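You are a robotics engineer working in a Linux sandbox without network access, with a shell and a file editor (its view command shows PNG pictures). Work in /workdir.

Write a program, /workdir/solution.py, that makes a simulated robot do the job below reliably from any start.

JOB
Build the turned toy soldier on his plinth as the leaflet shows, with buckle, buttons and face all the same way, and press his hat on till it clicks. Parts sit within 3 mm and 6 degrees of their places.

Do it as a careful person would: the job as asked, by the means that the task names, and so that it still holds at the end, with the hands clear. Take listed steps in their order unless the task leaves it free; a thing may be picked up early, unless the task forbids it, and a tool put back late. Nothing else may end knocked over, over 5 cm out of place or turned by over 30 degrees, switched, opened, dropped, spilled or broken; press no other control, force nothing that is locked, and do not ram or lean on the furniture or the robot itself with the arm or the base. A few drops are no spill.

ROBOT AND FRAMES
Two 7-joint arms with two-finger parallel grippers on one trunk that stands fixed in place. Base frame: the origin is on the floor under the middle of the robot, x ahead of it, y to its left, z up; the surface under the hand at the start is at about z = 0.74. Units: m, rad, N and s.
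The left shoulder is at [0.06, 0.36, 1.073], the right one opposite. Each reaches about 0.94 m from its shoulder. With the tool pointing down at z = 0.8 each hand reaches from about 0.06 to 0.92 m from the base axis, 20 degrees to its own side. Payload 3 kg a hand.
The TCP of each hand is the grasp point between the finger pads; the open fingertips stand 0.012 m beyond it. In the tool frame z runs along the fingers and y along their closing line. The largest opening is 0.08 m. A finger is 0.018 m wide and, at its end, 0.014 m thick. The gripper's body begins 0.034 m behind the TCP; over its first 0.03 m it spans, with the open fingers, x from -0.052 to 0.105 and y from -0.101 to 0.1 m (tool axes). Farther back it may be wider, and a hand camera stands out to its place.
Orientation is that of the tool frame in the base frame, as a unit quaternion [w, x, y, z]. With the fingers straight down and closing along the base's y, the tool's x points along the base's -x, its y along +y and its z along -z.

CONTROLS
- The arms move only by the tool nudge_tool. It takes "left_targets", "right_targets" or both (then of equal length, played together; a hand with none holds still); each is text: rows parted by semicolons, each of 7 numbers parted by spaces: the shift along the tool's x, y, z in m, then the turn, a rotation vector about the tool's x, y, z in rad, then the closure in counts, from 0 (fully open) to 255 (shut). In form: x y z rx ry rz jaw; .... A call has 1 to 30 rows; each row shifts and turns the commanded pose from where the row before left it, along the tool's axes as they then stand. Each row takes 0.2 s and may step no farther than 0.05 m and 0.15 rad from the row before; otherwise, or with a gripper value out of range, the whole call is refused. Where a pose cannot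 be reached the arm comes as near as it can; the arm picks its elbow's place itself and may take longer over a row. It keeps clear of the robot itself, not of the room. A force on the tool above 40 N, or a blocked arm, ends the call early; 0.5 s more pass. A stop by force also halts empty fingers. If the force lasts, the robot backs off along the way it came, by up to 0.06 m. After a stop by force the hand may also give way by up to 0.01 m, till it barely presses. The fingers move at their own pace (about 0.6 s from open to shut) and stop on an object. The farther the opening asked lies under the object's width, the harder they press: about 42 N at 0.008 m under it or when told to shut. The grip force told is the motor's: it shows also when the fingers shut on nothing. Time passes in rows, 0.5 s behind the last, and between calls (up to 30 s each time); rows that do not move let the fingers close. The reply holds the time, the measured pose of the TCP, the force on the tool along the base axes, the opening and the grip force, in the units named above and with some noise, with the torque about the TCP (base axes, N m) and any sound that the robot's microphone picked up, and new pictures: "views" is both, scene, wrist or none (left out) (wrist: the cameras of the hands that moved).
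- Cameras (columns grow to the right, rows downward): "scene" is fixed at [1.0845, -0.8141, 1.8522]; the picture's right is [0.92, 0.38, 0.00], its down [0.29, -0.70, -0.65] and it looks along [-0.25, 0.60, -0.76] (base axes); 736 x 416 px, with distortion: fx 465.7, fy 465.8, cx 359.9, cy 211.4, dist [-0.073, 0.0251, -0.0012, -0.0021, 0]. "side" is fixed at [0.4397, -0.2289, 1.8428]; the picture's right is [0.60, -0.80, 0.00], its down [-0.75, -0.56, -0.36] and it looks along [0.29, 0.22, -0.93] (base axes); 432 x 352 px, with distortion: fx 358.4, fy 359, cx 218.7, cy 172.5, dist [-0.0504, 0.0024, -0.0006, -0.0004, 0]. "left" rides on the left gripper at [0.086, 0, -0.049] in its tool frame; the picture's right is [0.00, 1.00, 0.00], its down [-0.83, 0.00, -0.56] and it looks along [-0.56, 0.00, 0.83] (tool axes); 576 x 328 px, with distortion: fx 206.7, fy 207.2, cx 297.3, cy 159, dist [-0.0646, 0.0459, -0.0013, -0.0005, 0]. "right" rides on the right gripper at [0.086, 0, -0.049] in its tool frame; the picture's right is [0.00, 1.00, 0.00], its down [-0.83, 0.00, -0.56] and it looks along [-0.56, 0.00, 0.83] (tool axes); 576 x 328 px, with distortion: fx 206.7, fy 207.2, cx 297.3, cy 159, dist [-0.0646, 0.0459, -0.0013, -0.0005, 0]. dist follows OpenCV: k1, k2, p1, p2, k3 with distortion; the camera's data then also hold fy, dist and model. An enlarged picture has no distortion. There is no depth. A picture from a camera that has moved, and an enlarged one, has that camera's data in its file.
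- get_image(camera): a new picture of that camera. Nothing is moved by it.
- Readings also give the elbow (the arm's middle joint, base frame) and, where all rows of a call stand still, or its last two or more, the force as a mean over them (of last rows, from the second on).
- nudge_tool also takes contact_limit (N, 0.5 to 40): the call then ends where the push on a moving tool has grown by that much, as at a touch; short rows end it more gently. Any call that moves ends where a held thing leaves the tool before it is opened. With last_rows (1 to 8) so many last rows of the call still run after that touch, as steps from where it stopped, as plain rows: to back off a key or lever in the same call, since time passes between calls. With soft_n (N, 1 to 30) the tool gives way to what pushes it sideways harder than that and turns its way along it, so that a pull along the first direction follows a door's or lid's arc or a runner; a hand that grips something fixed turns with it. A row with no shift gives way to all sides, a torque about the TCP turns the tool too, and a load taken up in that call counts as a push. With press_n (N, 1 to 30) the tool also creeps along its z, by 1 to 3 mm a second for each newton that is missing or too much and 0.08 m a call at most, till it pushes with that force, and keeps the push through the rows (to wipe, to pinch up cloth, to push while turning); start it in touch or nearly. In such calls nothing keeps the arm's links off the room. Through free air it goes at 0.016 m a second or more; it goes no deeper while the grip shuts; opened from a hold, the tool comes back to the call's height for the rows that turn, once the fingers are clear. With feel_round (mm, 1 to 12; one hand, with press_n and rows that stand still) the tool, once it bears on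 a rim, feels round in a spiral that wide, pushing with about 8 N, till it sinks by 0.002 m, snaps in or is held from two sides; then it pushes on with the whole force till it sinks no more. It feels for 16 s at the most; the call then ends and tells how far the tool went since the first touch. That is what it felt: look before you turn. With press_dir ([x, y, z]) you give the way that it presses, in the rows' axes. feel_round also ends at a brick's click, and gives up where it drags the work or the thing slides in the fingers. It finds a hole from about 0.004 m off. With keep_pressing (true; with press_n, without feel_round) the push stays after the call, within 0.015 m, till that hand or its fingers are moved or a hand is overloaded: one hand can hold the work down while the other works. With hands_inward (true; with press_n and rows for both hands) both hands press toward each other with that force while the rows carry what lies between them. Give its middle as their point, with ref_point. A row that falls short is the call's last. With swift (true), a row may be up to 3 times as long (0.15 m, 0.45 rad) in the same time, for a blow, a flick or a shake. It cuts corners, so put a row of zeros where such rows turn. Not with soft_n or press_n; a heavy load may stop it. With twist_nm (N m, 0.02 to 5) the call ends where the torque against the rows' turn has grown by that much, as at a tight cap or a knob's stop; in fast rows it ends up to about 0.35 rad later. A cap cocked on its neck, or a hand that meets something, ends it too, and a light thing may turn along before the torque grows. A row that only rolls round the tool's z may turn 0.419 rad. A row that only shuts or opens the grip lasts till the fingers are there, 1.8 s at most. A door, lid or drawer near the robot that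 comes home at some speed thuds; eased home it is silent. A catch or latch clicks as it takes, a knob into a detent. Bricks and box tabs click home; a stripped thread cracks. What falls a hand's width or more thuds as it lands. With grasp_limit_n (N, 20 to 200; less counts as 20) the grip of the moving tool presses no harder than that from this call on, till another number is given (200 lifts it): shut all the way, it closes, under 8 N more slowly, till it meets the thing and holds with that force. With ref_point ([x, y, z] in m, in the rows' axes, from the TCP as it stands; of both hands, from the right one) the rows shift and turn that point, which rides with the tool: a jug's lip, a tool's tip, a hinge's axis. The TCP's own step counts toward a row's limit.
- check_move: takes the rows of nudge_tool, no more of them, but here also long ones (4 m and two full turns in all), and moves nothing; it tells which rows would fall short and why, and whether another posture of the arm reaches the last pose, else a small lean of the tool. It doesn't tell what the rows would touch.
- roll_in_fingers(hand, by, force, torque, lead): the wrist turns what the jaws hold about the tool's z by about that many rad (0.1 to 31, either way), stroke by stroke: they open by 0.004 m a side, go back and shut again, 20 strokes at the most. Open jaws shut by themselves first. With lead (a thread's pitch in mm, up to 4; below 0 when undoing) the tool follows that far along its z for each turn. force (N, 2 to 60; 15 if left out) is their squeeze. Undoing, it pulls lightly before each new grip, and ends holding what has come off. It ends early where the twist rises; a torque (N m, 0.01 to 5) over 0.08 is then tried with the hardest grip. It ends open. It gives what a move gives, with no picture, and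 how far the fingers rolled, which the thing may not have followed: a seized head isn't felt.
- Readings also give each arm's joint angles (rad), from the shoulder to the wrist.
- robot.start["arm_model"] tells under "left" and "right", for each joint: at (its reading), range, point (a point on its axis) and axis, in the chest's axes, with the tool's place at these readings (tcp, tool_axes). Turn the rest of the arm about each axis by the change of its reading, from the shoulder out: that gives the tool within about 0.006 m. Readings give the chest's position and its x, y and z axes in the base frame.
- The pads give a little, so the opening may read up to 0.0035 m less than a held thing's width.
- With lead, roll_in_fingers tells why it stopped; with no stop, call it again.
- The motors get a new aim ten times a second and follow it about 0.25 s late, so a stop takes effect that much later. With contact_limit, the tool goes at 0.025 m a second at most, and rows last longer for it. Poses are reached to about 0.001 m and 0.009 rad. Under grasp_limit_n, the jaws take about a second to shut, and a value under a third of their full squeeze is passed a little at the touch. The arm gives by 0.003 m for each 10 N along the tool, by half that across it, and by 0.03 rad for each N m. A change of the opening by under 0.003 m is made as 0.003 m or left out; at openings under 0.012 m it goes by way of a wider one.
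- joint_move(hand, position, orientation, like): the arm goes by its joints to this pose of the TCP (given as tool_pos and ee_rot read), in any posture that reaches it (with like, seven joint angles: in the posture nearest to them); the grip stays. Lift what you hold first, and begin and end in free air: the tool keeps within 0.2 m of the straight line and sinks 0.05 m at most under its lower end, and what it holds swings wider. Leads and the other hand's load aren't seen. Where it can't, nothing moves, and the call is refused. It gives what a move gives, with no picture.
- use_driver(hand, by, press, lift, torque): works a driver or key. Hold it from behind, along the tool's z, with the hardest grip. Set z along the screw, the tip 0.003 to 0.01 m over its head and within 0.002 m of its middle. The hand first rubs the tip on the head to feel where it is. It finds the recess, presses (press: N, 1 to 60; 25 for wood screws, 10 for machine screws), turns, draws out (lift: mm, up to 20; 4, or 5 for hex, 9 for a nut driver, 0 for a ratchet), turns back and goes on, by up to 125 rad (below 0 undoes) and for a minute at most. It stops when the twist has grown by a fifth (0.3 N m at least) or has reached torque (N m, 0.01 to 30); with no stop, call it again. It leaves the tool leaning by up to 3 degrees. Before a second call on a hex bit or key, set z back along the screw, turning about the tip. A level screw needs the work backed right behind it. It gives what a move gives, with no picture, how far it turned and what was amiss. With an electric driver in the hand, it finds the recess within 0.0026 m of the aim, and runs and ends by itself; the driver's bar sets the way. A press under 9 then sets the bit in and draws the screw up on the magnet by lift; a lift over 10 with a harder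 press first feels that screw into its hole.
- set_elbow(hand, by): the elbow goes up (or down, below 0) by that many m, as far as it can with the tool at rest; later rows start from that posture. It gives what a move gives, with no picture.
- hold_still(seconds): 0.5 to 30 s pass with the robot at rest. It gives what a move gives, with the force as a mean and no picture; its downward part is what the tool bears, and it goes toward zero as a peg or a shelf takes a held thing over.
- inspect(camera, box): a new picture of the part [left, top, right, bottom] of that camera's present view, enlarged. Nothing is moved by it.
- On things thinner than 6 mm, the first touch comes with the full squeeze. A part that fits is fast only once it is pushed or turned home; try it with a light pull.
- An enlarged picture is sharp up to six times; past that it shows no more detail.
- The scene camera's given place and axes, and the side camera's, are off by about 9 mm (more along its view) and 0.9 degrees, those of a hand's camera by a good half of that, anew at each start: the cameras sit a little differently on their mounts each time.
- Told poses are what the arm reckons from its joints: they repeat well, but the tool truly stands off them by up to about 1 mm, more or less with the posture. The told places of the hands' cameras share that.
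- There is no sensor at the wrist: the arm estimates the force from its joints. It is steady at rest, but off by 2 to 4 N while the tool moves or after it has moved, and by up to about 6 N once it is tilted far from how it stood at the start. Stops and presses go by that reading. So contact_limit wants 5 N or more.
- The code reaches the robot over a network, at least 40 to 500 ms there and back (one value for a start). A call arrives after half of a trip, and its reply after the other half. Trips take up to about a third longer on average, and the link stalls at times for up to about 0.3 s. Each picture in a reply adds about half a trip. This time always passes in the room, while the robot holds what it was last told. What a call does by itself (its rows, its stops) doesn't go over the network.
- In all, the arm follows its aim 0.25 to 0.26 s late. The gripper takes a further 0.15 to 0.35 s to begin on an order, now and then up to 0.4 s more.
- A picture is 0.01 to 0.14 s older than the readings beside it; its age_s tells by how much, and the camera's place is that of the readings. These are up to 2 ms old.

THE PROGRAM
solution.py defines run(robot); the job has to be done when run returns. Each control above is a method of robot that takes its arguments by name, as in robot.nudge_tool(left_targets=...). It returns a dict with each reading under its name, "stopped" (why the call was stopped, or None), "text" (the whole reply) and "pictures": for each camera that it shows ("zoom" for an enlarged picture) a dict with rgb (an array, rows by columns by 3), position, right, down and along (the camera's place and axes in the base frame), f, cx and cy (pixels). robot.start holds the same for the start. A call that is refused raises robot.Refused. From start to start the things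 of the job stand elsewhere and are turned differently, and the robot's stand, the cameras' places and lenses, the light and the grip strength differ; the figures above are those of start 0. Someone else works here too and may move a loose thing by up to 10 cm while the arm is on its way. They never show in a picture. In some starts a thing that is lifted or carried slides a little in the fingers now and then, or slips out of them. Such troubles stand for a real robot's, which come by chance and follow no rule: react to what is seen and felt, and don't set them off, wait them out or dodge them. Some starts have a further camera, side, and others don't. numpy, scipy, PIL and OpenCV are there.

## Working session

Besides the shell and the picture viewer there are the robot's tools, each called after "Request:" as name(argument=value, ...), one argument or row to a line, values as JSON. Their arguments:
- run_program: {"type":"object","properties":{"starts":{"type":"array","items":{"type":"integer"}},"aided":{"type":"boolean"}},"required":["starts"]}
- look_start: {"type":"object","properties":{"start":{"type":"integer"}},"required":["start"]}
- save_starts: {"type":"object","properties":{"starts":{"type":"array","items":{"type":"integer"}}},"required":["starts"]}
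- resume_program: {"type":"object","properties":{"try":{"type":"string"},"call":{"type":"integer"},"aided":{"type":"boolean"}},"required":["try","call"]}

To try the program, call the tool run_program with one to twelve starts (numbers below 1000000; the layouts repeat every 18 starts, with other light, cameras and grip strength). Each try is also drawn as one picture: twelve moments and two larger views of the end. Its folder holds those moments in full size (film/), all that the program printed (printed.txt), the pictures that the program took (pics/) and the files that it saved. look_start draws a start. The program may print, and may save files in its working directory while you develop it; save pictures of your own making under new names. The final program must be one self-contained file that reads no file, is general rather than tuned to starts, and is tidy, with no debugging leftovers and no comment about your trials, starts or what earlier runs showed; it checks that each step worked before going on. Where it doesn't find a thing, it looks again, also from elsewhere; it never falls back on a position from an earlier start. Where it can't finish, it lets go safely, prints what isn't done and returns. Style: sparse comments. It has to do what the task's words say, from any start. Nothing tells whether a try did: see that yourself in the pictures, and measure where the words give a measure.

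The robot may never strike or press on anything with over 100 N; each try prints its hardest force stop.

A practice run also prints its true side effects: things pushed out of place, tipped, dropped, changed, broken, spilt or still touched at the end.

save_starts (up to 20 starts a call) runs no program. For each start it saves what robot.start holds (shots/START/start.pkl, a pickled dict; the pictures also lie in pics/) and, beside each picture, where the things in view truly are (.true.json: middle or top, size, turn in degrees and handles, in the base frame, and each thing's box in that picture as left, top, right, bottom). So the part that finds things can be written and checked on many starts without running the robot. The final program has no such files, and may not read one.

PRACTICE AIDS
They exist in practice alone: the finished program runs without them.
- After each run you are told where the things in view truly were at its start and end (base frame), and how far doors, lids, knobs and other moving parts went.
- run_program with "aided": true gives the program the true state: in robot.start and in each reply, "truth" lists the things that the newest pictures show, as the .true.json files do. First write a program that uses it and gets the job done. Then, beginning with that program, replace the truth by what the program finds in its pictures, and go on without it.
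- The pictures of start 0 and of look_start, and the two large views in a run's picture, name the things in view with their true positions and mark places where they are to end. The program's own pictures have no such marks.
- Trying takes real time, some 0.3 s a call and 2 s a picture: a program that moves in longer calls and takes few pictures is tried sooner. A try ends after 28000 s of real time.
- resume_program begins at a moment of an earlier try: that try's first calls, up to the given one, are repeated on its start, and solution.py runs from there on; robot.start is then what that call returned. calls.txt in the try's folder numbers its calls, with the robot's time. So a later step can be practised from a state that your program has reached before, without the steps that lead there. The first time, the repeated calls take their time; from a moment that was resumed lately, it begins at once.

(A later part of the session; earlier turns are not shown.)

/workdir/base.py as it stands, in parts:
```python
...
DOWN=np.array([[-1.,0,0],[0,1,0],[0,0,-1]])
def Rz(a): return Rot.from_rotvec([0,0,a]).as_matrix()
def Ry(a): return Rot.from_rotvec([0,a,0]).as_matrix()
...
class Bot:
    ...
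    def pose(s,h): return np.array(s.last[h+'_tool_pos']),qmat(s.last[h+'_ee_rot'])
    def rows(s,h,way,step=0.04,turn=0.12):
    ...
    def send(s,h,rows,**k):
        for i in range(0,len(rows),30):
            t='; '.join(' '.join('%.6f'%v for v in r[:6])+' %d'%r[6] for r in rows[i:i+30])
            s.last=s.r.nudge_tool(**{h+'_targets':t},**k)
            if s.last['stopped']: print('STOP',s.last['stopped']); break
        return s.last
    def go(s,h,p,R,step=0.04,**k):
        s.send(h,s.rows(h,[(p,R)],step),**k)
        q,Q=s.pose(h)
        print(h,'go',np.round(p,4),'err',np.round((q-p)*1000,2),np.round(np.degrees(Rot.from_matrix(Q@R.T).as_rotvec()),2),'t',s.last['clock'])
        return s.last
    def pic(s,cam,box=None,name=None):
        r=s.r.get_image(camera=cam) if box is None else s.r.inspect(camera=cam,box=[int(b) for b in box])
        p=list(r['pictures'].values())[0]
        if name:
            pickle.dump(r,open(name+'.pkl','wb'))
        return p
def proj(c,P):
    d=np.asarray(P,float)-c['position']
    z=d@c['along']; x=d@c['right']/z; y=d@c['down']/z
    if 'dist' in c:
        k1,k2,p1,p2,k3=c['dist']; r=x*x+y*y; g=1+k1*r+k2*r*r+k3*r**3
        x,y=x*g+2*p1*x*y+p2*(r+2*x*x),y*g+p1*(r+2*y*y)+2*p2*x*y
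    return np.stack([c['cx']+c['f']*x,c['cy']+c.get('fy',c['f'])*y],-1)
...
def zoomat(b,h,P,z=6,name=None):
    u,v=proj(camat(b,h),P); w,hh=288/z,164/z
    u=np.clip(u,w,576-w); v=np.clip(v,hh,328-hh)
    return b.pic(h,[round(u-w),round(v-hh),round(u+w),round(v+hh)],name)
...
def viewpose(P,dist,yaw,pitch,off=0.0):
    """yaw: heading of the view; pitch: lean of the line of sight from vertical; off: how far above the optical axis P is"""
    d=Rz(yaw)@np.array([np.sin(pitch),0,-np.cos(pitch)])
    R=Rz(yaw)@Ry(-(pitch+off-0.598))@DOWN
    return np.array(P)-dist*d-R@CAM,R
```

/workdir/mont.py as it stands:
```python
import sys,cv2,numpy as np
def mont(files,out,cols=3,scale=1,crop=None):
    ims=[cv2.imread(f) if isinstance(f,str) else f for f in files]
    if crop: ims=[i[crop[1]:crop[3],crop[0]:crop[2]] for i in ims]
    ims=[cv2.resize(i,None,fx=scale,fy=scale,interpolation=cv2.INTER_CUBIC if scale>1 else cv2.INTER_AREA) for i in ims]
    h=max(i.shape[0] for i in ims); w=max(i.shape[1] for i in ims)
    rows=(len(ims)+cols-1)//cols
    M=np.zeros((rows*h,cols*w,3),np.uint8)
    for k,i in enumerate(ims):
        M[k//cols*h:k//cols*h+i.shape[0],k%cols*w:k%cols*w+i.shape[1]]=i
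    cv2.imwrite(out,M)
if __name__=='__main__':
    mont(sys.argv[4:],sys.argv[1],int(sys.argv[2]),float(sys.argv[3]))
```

View /workdir/v/a.png

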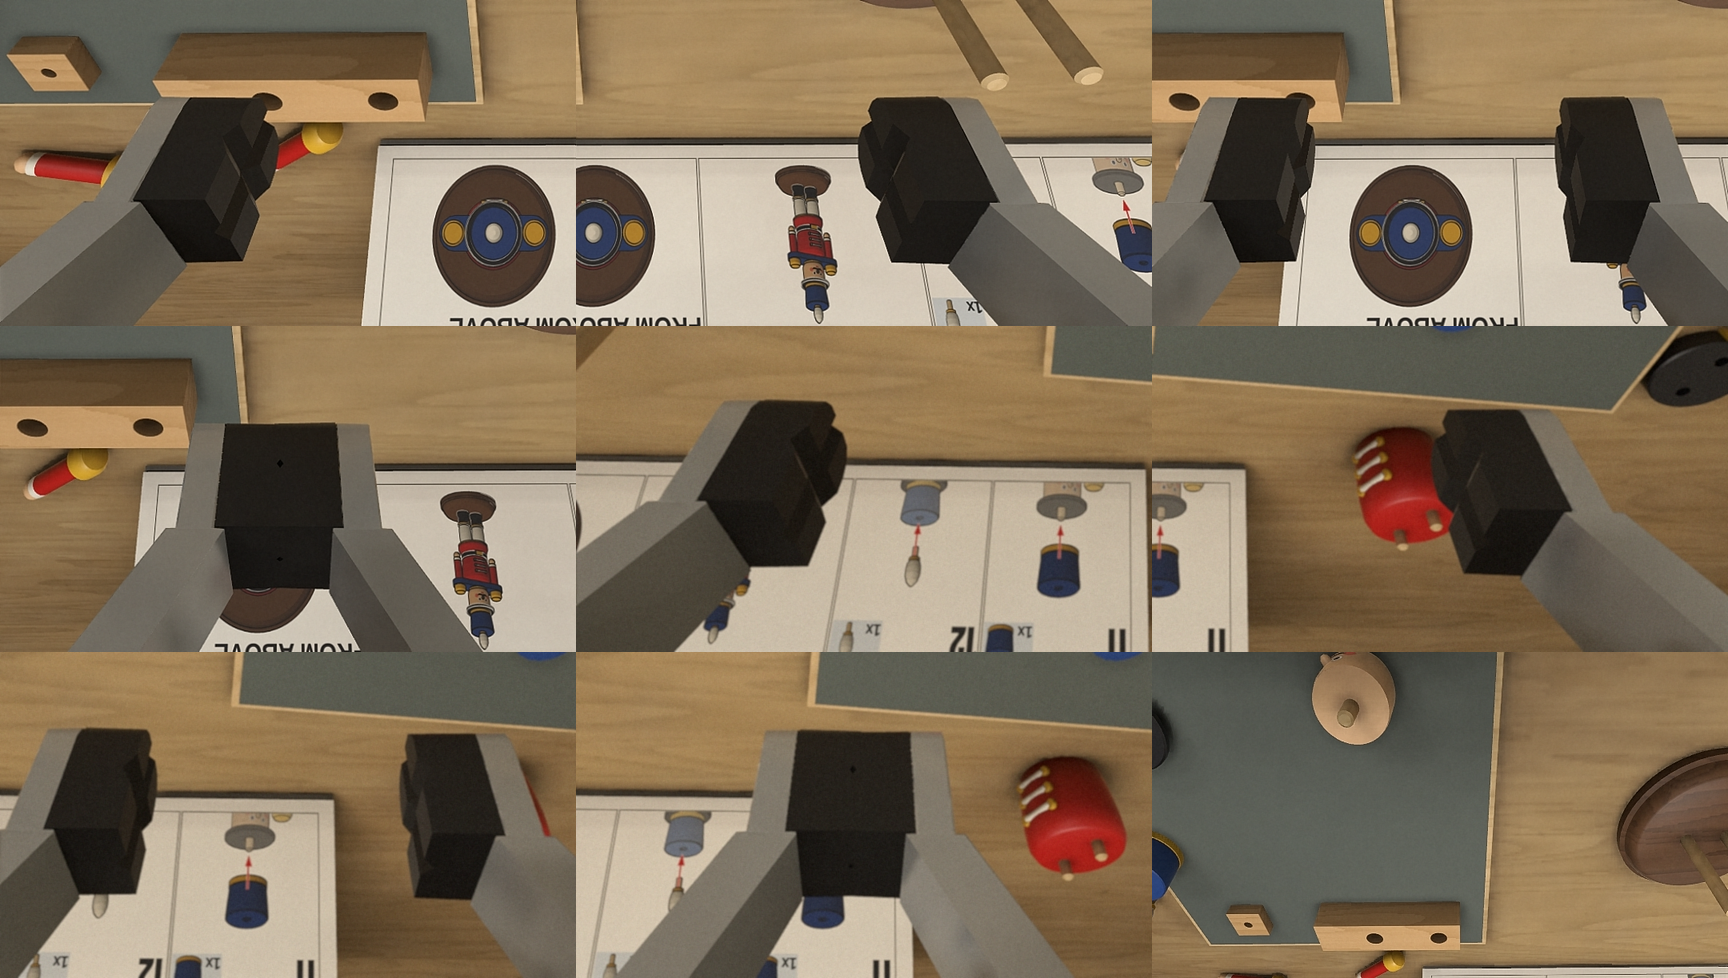

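```bash
cd /workdir; cat > ortho.py <<'E'
import pickle,numpy as np,cv2,sys
from base import *
from mont import mont
ims=[]
for s in range(18):
    d=pickle.load(open(f'shots/{s}/start.pkl','rb')); c=d['pictures']['scene']
    Y,X=np.meshgrid(np.arange(0.95,-0.95,-0.004),np.arange(1.4,0.4,-0.004))
    uv=proj(c,np.stack([X,Y,X*0+0.74],-1)).astype('f4')
    im=cv2.remap(c['rgb'][...,::-1].copy(),uv[...,0],uv[...,1],1)
    for y in(0.5,0.6,0.7,0.8,-0.6,-0.7,-0.8): cv2.line(im,(int((0.95-y)/0.004),0),(int((0.95-y)/0.004),250),(0,255,255) if y in(0.6,-0.7) else(255,100,0),1)
    for x in(0.5,1.0): cv2.line(im,(0,int((1.4-x)/.004)),(500,int((1.4-x)/.004)),(255,100,0),1)
    cv2.putText(im,str(s),(5,20),0,0.7,(255,255,255),2)
    ims.append(im)
mont(ims,'v/a.png',4,1)
E
python3 ortho.py
cat > t1.py <<'E'
def run(robot):
    b=Bot(robot); log=[]
    b.go('right',[0.6,-0.17,1.0],DOWN)
    b.go('left',[0.6,0.1,1.05],DOWN)
    for yaw in(0,-0.8,-1.57):
        b.go('right',[0.6,-0.17,1.0],Rz(yaw)@DOWN)
        p,R=viewpose([0.6,-0.17,1.06],0.33,-1.57,1.57,0.25)
        b.go('left',p,R)
        c=zoomat(b,'left',[0.6,-0.17,1.08],2); log.append(dict(c=c,pose=b.pose('right')))
    b.go('right',[0.6,-0.17,1.0],Rz(1.57)@DOWN)
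    c=zoomat(b,'left',[0.6,-0.17,1.08],2); log.append(dict(c=c,pose=b.pose('right')))
    c=zoomat(b,'left',[0.6,-0.17,1.01],6); log.append(dict(c=c,pose=b.pose('right')))
    b.go('right',[0.6,-0.17,1.0],DOWN)
    c=zoomat(b,'left',[0.6,-0.17,1.01],6); log.append(dict(c=c,pose=b.pose('right')))
    pickle.dump(log,open('hand.pkl','wb'))
E
cat base.py t1.py > solution.py
```

```text
(no output)
```

View /workdir/v/a.png

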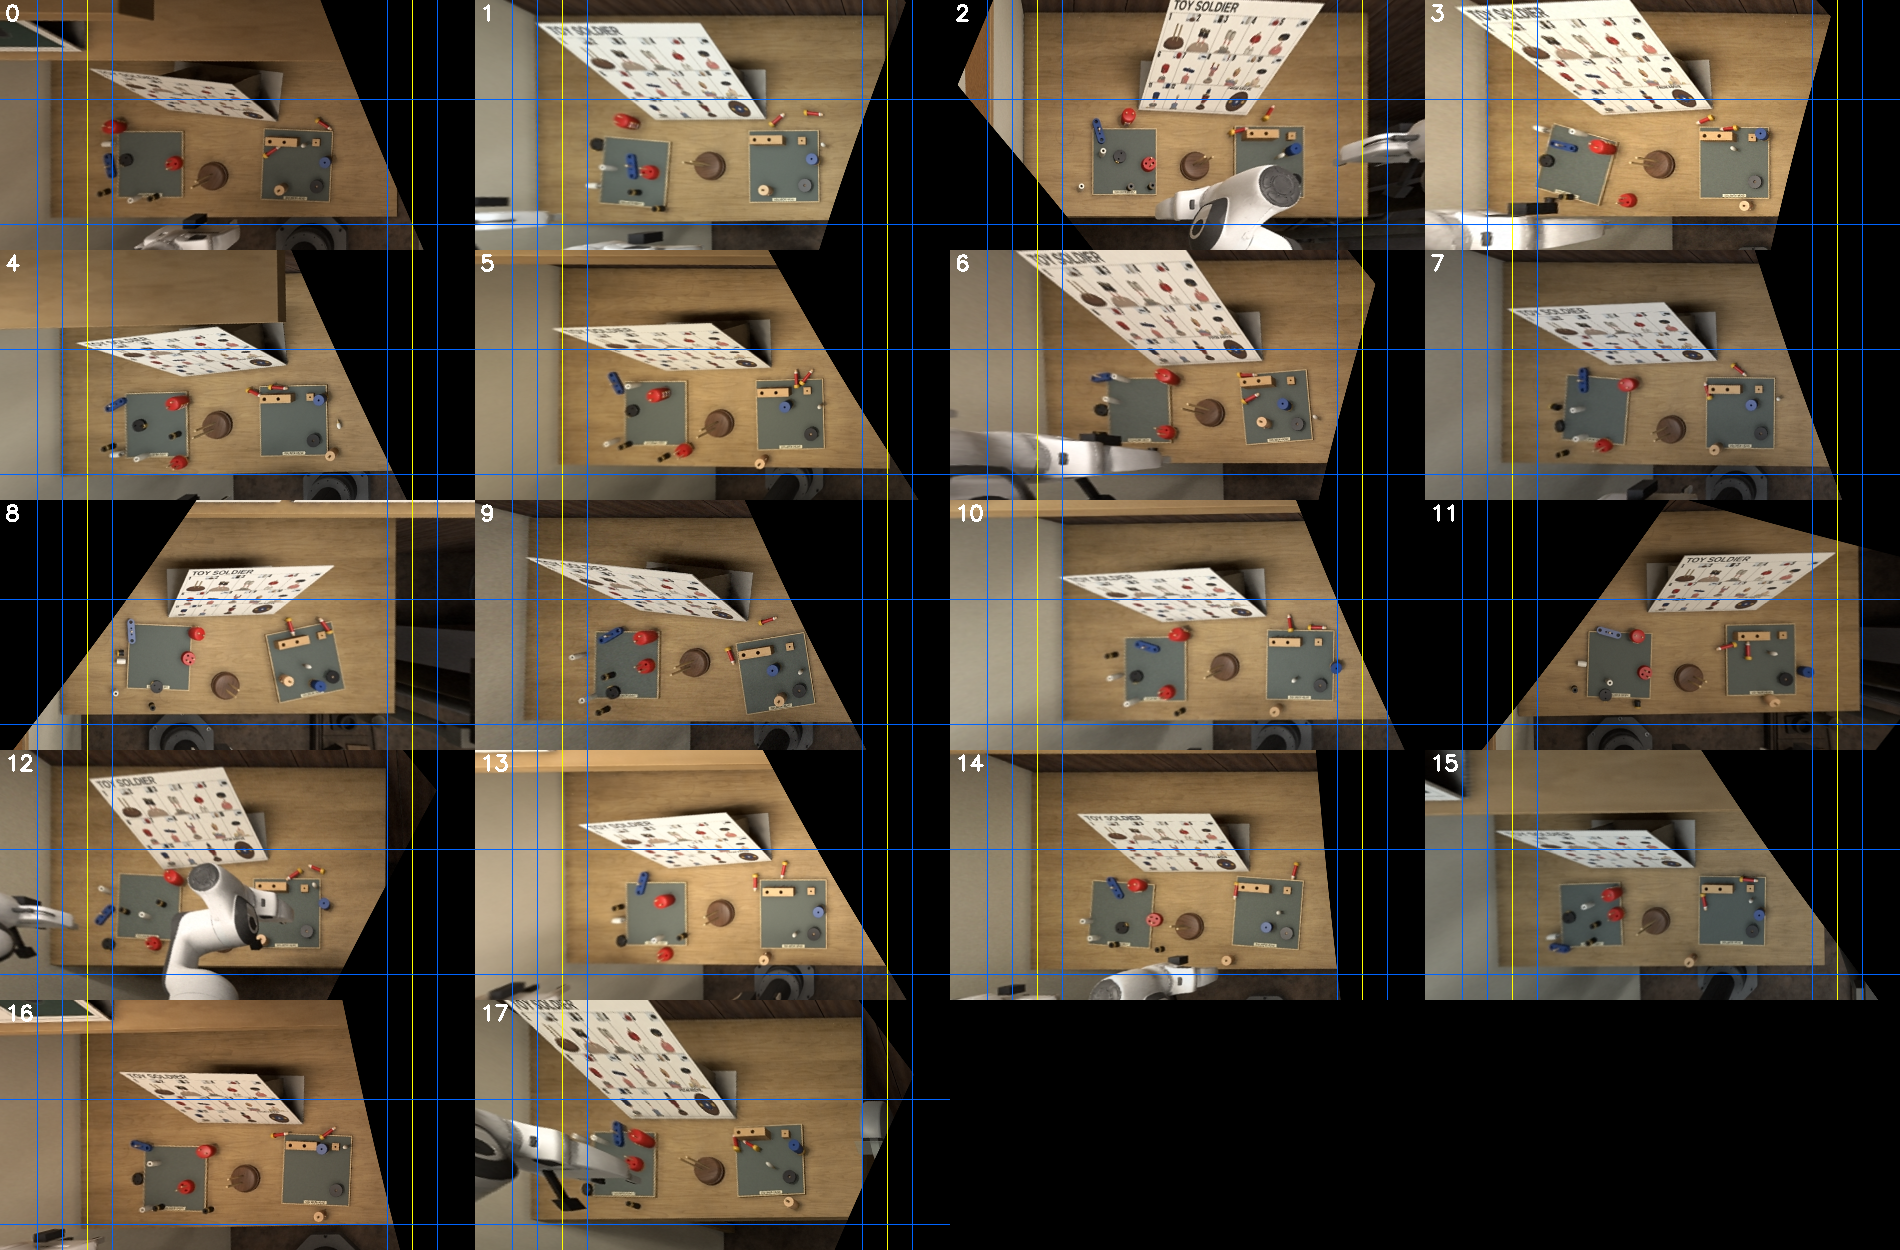

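Request:
run_program(
  starts=[1],
  aided=true,
)

```text
start 1: the program ran to its end; ended at 27 s after 16 calls; force stops 0; side effects: none; picture: runs/007_start1/film.png
truly, at the start (base frame, m): dowelled plinth middle [0.744, -0.025, 0.787], turned -84.0 degrees; boot middle [0.582, 0.156, 0.762], turned -99.0 degrees; trouser leg middle [0.736, 0.334, 0.766], turned 140.0 degrees; boot middle [0.644, 0.244, 0.762], turned -95.0 degrees; trouser leg middle [0.671, 0.41, 0.751], turned 178.0 degrees; coat skirt middle [0.72, 0.191, 0.768], turned -83.0 degrees; belt middle [0.83, 0.404, 0.744], turned -110.0 degrees; buttoned chest middle [0.91, 0.269, 0.765], turned -32.0 degrees; shoulder yoke middle [0.743, 0.262, 0.76], turned 5.0 degrees; arm middle [0.92, -0.285, 0.748], turned -138.0 degrees; arm middle [0.942, -0.425, 0.748], turned -169.0 degrees; painted head middle [0.647, -0.251, 0.774], turned -57.0 degrees; hat brim middle [0.665, -0.393, 0.759], turned -90.0 degrees; plume middle [0.818, -0.466, 0.759], turned 93.0 degrees; tall hat middle [0.761, -0.429, 0.766], turned -41.0 degrees; soldier body board middle [0.721, 0.261, 0.744], turned -95.0 degrees
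truly, at the end (base frame, m): dowelled plinth middle [0.744, -0.025, 0.787], turned -84.0 degrees; boot middle [0.582, 0.156, 0.762], turned -99.0 degrees; trouser leg middle [0.736, 0.334, 0.766], turned 140.0 degrees; boot middle [0.644, 0.244, 0.762], turned -95.0 degrees; trouser leg middle [0.671, 0.41, 0.751], turned 178.0 degrees; coat skirt middle [0.72, 0.191, 0.768], turned -83.0 degrees; belt middle [0.83, 0.404, 0.744], turned -110.0 degrees; buttoned chest middle [0.91, 0.269, 0.765], turned -32.0 degrees; shoulder yoke middle [0.743, 0.262, 0.76], turned 5.0 degrees; arm middle [0.92, -0.285, 0.748], turned -138.0 degrees; arm middle [0.942, -0.425, 0.748], turned -169.0 degrees; painted head middle [0.647, -0.251, 0.774], turned -57.0 degrees; hat brim middle [0.665, -0.393, 0.759], turned -90.0 degrees; plume middle [0.818, -0.466, 0.759], turned 93.0 degrees; tall hat middle [0.761, -0.429, 0.766], turned -41.0 degrees; soldier head board middle [0.74, -0.308, 0.758], turned -90.0 degrees
right go [ 0.6  -0.17  1.  ] err [ 0.1  0.5 -0.3] [-0.11  0.23 -0.11] t 1.5
left go [0.6  0.1  1.05] err [-0.4  0.1 -0.1] [0.11 0.   0.  ] t 2.9
right go [ 0.6  -0.17  1.  ] err [ 0.   0.2 -0.1] [ 0.    0.   -0.11] t 3.9
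left go [0.5998 0.0846 1.1243] err [-0.2   0.84  0.76] [-0.06 -0.   -0.05] t 7.8
right go [ 0.6  -0.17  1.  ] err [ 0.1  0.1 -0.1] [ 0.    0.   -0.32] t 10.5
left go [0.5998 0.0846 1.1243] err [-0.6  -0.06 -0.14] [-0.06 -0.   -0.05] t 11.5
right go [ 0.6  -0.17  1.  ] err [ 0.1  0.  -0.2] [-0.08 -0.08  0.12] t 14.1
left go [0.5998 0.0846 1.1243] err [ 0.6  -0.36 -0.54] [-0.06 -0.   -0.05] t 15.1
right go [ 0.6  -0.17  1.  ] err [ 0.4  0.2 -0.3] [ 0.24 -0.08  0.05] t 21.7
right go [ 0.6  -0.17  1.  ] err [ 0.4 -0.3  0.1] [-0.11  0.23 -0.57] t 26.3
```

```bash
cd /workdir; python3 -c "
import pickle,numpy as np,cv2
from base import *
from mont import mont
L=pickle.load(open('runs/007_start1/hand.pkl','rb'))
ims=[]
for k,l in enumerate(L):
    c=l['c'];p,R=l['pose'];im=cv2.resize(c['rgb'][...,::-1],None,fx=1.6,fy=1.6,interpolation=cv2.INTER_CUBIC)
    ax=np.array([1,0,0.]) if k in(0,5) else np.array([0,1,0.])
    def P(a,z): return tuple(int(v) for v in (proj(c,p+R@(ax*a+[0,0,z]))+.5)*1.6-.5)
    if k in(0,2,3):
        for a in np.arange(-.1,.121,.02): cv2.line(im,P(a,.02),P(a,-.2),(0,255,255) if abs(a)<1e-6 else (0,160,0),1)
        for z in np.arange(-.2,.021,.02): cv2.line(im,P(-.1,z),P(.12,z),(0,255,255) if abs(z)<1e-6 else (0,160,0),1)
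    ims.append(im[::-1,::-1].copy())
mont(ims,'v/a.png',2,1)
"
```

```text
(no output)
```

View /workdir/v/a.png

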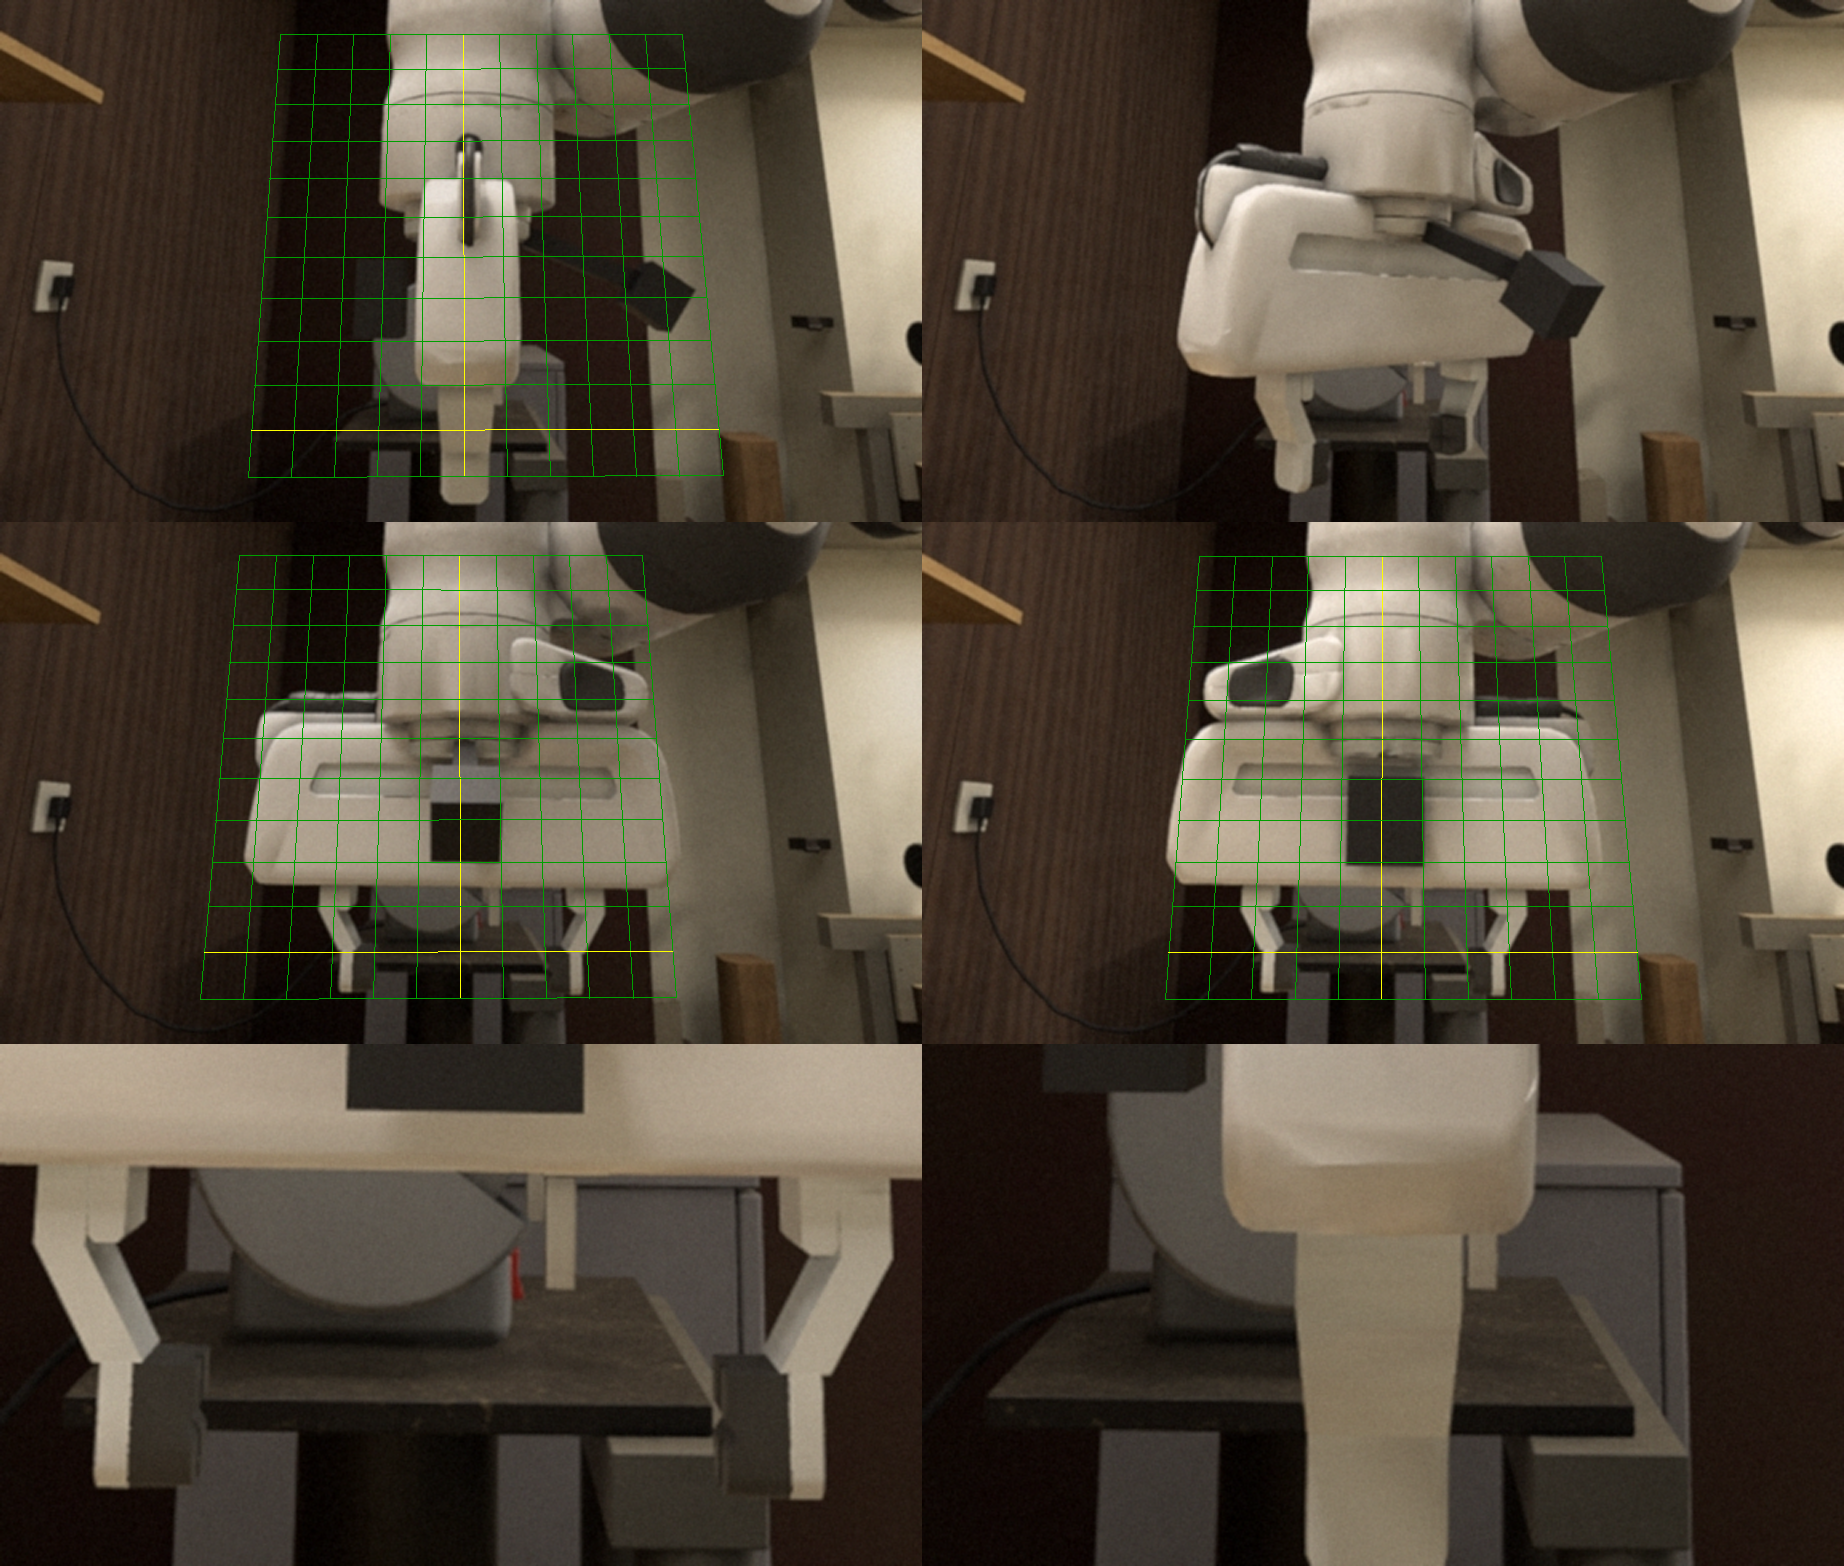

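```bash
cd /workdir; cat > t1.py <<'E'
def run(robot):
    b=Bot(robot); h='right'
    P=np.array([0.74,-0.59,0.88])
    b.go(h,[0.6,-0.4,1.0],DOWN)
    out=[]
    for yaw,ax,angs in((0,'y',(0,20,30,45)),(0,'x',(10,20,30)),(np.pi,'y',(30,45,55,65))):
        if yaw: 
            b.go(h,P+[0,0,.05],Rz(-1.5)@DOWN);b.go(h,P+[0,0,.05],Rz(-3)@DOWN)
        for a in angs:
            R=Ry(-np.radians(a))@Rz(-yaw if ax=='y' else np.pi/2)@DOWN
            if ax=='x': b.jaw[h]=128
            else: b.jaw[h]=0
            b.go(h,P,R); b.go(h,P-[0,0,.05],R); f0=b.last[h+'_wrist_force']
            b.send(h,b.rows(h,[(P-[0,0,.14],R)],0.005),contact_limit=6)
            p,Q=b.pose(h)
            out.append((yaw,ax,a,round((p[2]-.74)*1000,1),f0,b.last[h+'_wrist_force'],b.last[h+'_wrist_torque']))
            print(b.last['text'])
            b.go(h,P,R)
    for o in out: print(o)
E
cat base.py t1.py > solution.py
```

```text
(no output)
```

Request:
run_program(
  starts=[1],
  aided=true,
)

```text
start 1: the program ran to its end; ended at 105 s after 47 calls; force stops 1, the hardest at 40 N; side effects: none; picture: runs/008_start1/film.png
truly, at the start (base frame, m): dowelled plinth middle [0.744, -0.025, 0.787], turned -84.0 degrees; boot middle [0.582, 0.156, 0.762], turned -99.0 degrees; trouser leg middle [0.736, 0.334, 0.766], turned 140.0 degrees; boot middle [0.644, 0.244, 0.762], turned -95.0 degrees; trouser leg middle [0.671, 0.41, 0.751], turned 178.0 degrees; coat skirt middle [0.72, 0.191, 0.768], turned -83.0 degrees; belt middle [0.83, 0.404, 0.744], turned -110.0 degrees; buttoned chest middle [0.91, 0.269, 0.765], turned -32.0 degrees; shoulder yoke middle [0.743, 0.262, 0.76], turned 5.0 degrees; arm middle [0.92, -0.285, 0.748], turned -138.0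 degrees; arm middle [0.942, -0.425, 0.748], turned -169.0 degrees; painted head middle [0.647, -0.251, 0.774], turned -57.0 degrees; hat brim middle [0.665, -0.393, 0.759], turned -90.0 degrees; plume middle [0.818, -0.466, 0.759], turned 93.0 degrees; tall hat middle [0.761, -0.429, 0.766], turned -41.0 degrees; soldier body board middle [0.721, 0.261, 0.744], turned -95.0 degrees
truly, at the end (base frame, m): dowelled plinth middle [0.744, -0.025, 0.787], turned -84.0 degrees; boot middle [0.582, 0.156, 0.762], turned -99.0 degrees; trouser leg middle [0.736, 0.334, 0.766], turned 140.0 degrees; boot middle [0.644, 0.244, 0.762], turned -95.0 degrees; trouser leg middle [0.671, 0.41, 0.751], turned 178.0 degrees; coat skirt middle [0.72, 0.191, 0.768], turned -83.0 degrees; belt middle [0.83, 0.404, 0.744], turned -110.0 degrees; buttoned chest middle [0.91, 0.269, 0.765], turned -32.0 degrees; shoulder yoke middle [0.743, 0.262, 0.76], turned 5.0 degrees; arm middle [0.92, -0.285, 0.748], turned -138.0 degrees; arm middle [0.942, -0.425, 0.748], turned -169.0 degrees; painted head middle [0.647, -0.251, 0.774], turned -57.0 degrees; hat brim middle [0.665, -0.393, 0.759], turned -90.0 degrees; plume middle [0.818, -0.466, 0.759], turned 93.0 degrees; tall hat middle [0.761, -0.429, 0.766], turned -41.0 degrees; soldier head board middle [0.74, -0.308, 0.758], turned -90.0 degrees
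, as far along as the tool got
right go [ 0.74 -0.59  0.88] err [-0.8  0.2 -0.2] [-0.26  0.23 -0.  ] t 97.0
right go [ 0.74 -0.59  0.88] err [ 0.5 -0.5  0.5] [ 0.   -0.25 -0.  ] t 98.2
right go [ 0.74 -0.59  0.83] err [-0.9  0.1 -0.1] [-0.1  -0.19 -0.06] t 99.4
STOP stopped in row 14 (right hand): the force on the tool changed by as much as was asked; the commanded pose now lies on the row's line, as far along as the tool got
clock: 103.1
left_tool_pos: [0.5708, 0.1831, 1.0105]
left_ee_rot: [0.0, 0.0, 1.0, 0.0]
left_wrist_force: [0.4, 1.2, 0.2]
left_wrist_torque: [-0.26, 0.05, 0.08]
left_width: 0.0799
left_finger_force: 0.1
left_joint angles: [0.251, 0.047, 0.082, 2.175, -0.005, 0.92, 0.337]
left_elbow: [0.152, 0.329, 1.385]
right_tool_pos: [0.7397, -0.59, 0.7679]
right_ee_rot: [0.0, 0.845, -0.002, 0.535]
right_wrist_force: [4.7, 2.6, 1.4]
right_wrist_torque: [-0.04, 0.62, -0.16]
right_width: 0.0799
right_finger_force: 0.0
right_joint angles: [0.482, 1.234, -0.911, 1.815, 2.805, 0.965, 1.009]
right_elbow: [0.3689, -0.272, 1.1299]
right joints allow a turn about the tool's z of: [2.967, -4.712]
chest position: [0.0001, 0.0, 1.0729]
chest axes: [[1.0, 0.0, 0.0], [0.0, 1.0, 0.0], [0.0, 0.0, 1.0]]
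stops so far: 1, the hardest at 40 N
stopped in row 14 (right hand): the force on the tool changed by as much as was asked; the commanded pose now lies on the row's line, as far along as the tool got
right go [ 0.74 -0.59  0.88] err [-0.3  0.1 -0.7] [ 0.06 -0.19 -0.1 ] t 104.4
(0, 'y', 0, np.float64(12.1), [2.3, 0.6, 1.3], [1.7, 0.6, 4.3], [-0.08, 0.14, 0.13])
(0, 'y', 20, np.float64(14.5), [2.2, 0.8, 0.5], [2.0, 1.6, 1.2], [0.02, 0.4, -0.08])
(0, 'y', 30, np.float64(15.1), [2.8, 1.4, -0.1], [4.6, 1.4, 0.2], [-0.06, 0.53, -0.05])
(0, 'y', 45, np.float64(32.6), [4.2, 1.4, 0.2], [4.6, 2.4, 0.8], [-0.07, 0.54, -0.16])
(0, 'x', 10, np.float64(17.6), [1.7, 0.0, 0.9], [2.4, 0.4, 1.8], [-0.02, 0.24, 0.1])
(0, 'x', 20, np.float64(23.1), [3.3, 0.4, -0.7], [2.3, 1.2, 1.4], [-0.06, 0.29, 0.04])
(0, 'x', 30, np.float64(27.5), [2.3, 0.2, 0.6], [2.3, 0.6, 2.8], [-0.05, 0.44, 0.0])
(3.141592653589793, 'y', 30, np.float64(15.2), [3.2, 0.6, 0.0], [2.6, 0.7, 1.3], [0.03, 0.33, -0.09])
(3.141592653589793, 'y', 45, np.float64(14.8), [4.6, 2.2, 0.9], [4.4, 1.9, 0.6], [0.02, 0.5, -0.11])
(3.141592653589793, 'y', 55, np.float64(16.6), [4.5, 3.7, 1.2], [4.1, 1.8, 0.9], [0.04, 0.56, -0.1])
(3.141592653589793, 'y', 65, np.float64(27.9), [5.5, 2.3, 0.4], [4.7, 2.6, 1.4], [-0.04, 0.62, -0.16])
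```

```bash
cd /workdir; grep -E "STOP|^right go" runs/008_start1/printed.txt | cut -c1-220 | awk '/STOP/ || NR%7==0'; grep -A26 -m1 STOP runs/008_start1/printed.txt | grep -v left_
```

```text
STOP stopped in row 18 (right hand): the force on the tool changed by as much as was asked; the commanded pose now lies on the row's line, as far along as the tool got
right go [ 0.74 -0.59  0.83] err [0.5 0.8 0.1] [-0.11  0.08 -0.02] t 13.9
STOP stopped in row 18 (right hand): the force on the tool passed its limit at 40 N (the readings are from after the stop); the commanded pose is now the measured one
STOP stopped in row 18 (right hand): the force on the tool changed by as much as was asked; the commanded pose now lies on the row's line, as far along as the tool got
right go [ 0.74 -0.59  0.88] err [0.8 1.1 1.8] [-0.42 -0.03 -0.18] t 29.6
STOP stopped in row 13 (right hand): the force on the tool changed by as much as was asked; the commanded pose now lies on the row's line, as far along as the tool got
STOP stopped in row 17 (right hand): the force on the tool changed by as much as was asked; the commanded pose now lies on the row's line, as far along as the tool got
right go [ 0.74 -0.59  0.88] err [-1.   0.1 -0.8] [ 0.16 -0.07  0.01] t 46.5
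STOP stopped in row 16 (right hand): the force on the tool changed by as much as was asked; the commanded pose now lies on the row's line, as far along as the tool got
STOP stopped in row 15 (right hand): the force on the tool changed by as much as was asked; the commanded pose now lies on the row's line, as far along as the tool got
STOP stopped in row 17 (right hand): the force on the tool changed by as much as was asked; the commanded pose now lies on the row's line, as far along as the tool got
right go [ 0.74 -0.59  0.88] err [-0.6  0.1 -1.1] [-0.03 -0.16  0.11] t 80.4
STOP stopped in row 18 (right hand): the force on the tool changed by as much as was asked; the commanded pose now lies on the row's line, as far along as the tool got
STOP stopped in row 17 (right hand): the force on the tool changed by as much as was asked; the commanded pose now lies on the row's line, as far along as the tool got
STOP stopped in row 14 (right hand): the force on the tool changed by as much as was asked; the commanded pose now lies on the row's line, as far along as the tool got
STOP stopped in row 18 (right hand): the force on the tool changed by as much as was asked; the commanded pose now lies on the row's line, as far along as the tool got
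clock: 9.6
right_tool_pos: [0.7403, -0.5906, 0.7521]
right_ee_rot: [-0.002, 0.0, 1.0, 0.0]
right_wrist_force: [1.7, 0.6, 4.3]
right_wrist_torque: [-0.08, 0.14, 0.13]
right_width: 0.0799
right_finger_force: 0.0
right_joint angles: [-0.237, 0.977, -0.112, 1.412, 0.133, 0.763, -0.396]
right_elbow: [0.3569, -0.441, 1.1821]
right joints allow a turn about the tool's z of: [2.793, -3.665]
chest position: [0.0001, 0.0, 1.0729]
chest axes: [[1.0, 0.0, 0.0], [0.0, 1.0, 0.0], [0.0, 0.0, 1.0]]
stopped in row 18 (right hand): the force on the tool changed by as much as was asked; the commanded pose now lies on the row's line, as far along as the tool got
right go [ 0.74 -0.59  0.88] err [-0.7  0.4 -0.5] [ 0.   -0.11  0.  ] t 11.1
right go [ 0.74 -0.59  0.88] err [ 0.4 -0.3  0.9] [-0.11  0.08 -0.02] t 12.7
right go [ 0.74 -0.59  0.83] err [0.5 0.8 0.1] [-0.11  0.08 -0.02] t 13.9
STOP stopped in row 18 (right hand): the force on the tool passed its limit at 40 N (the readings are from after the stop); the commanded pose is now the measured one
clock: 18.2
```

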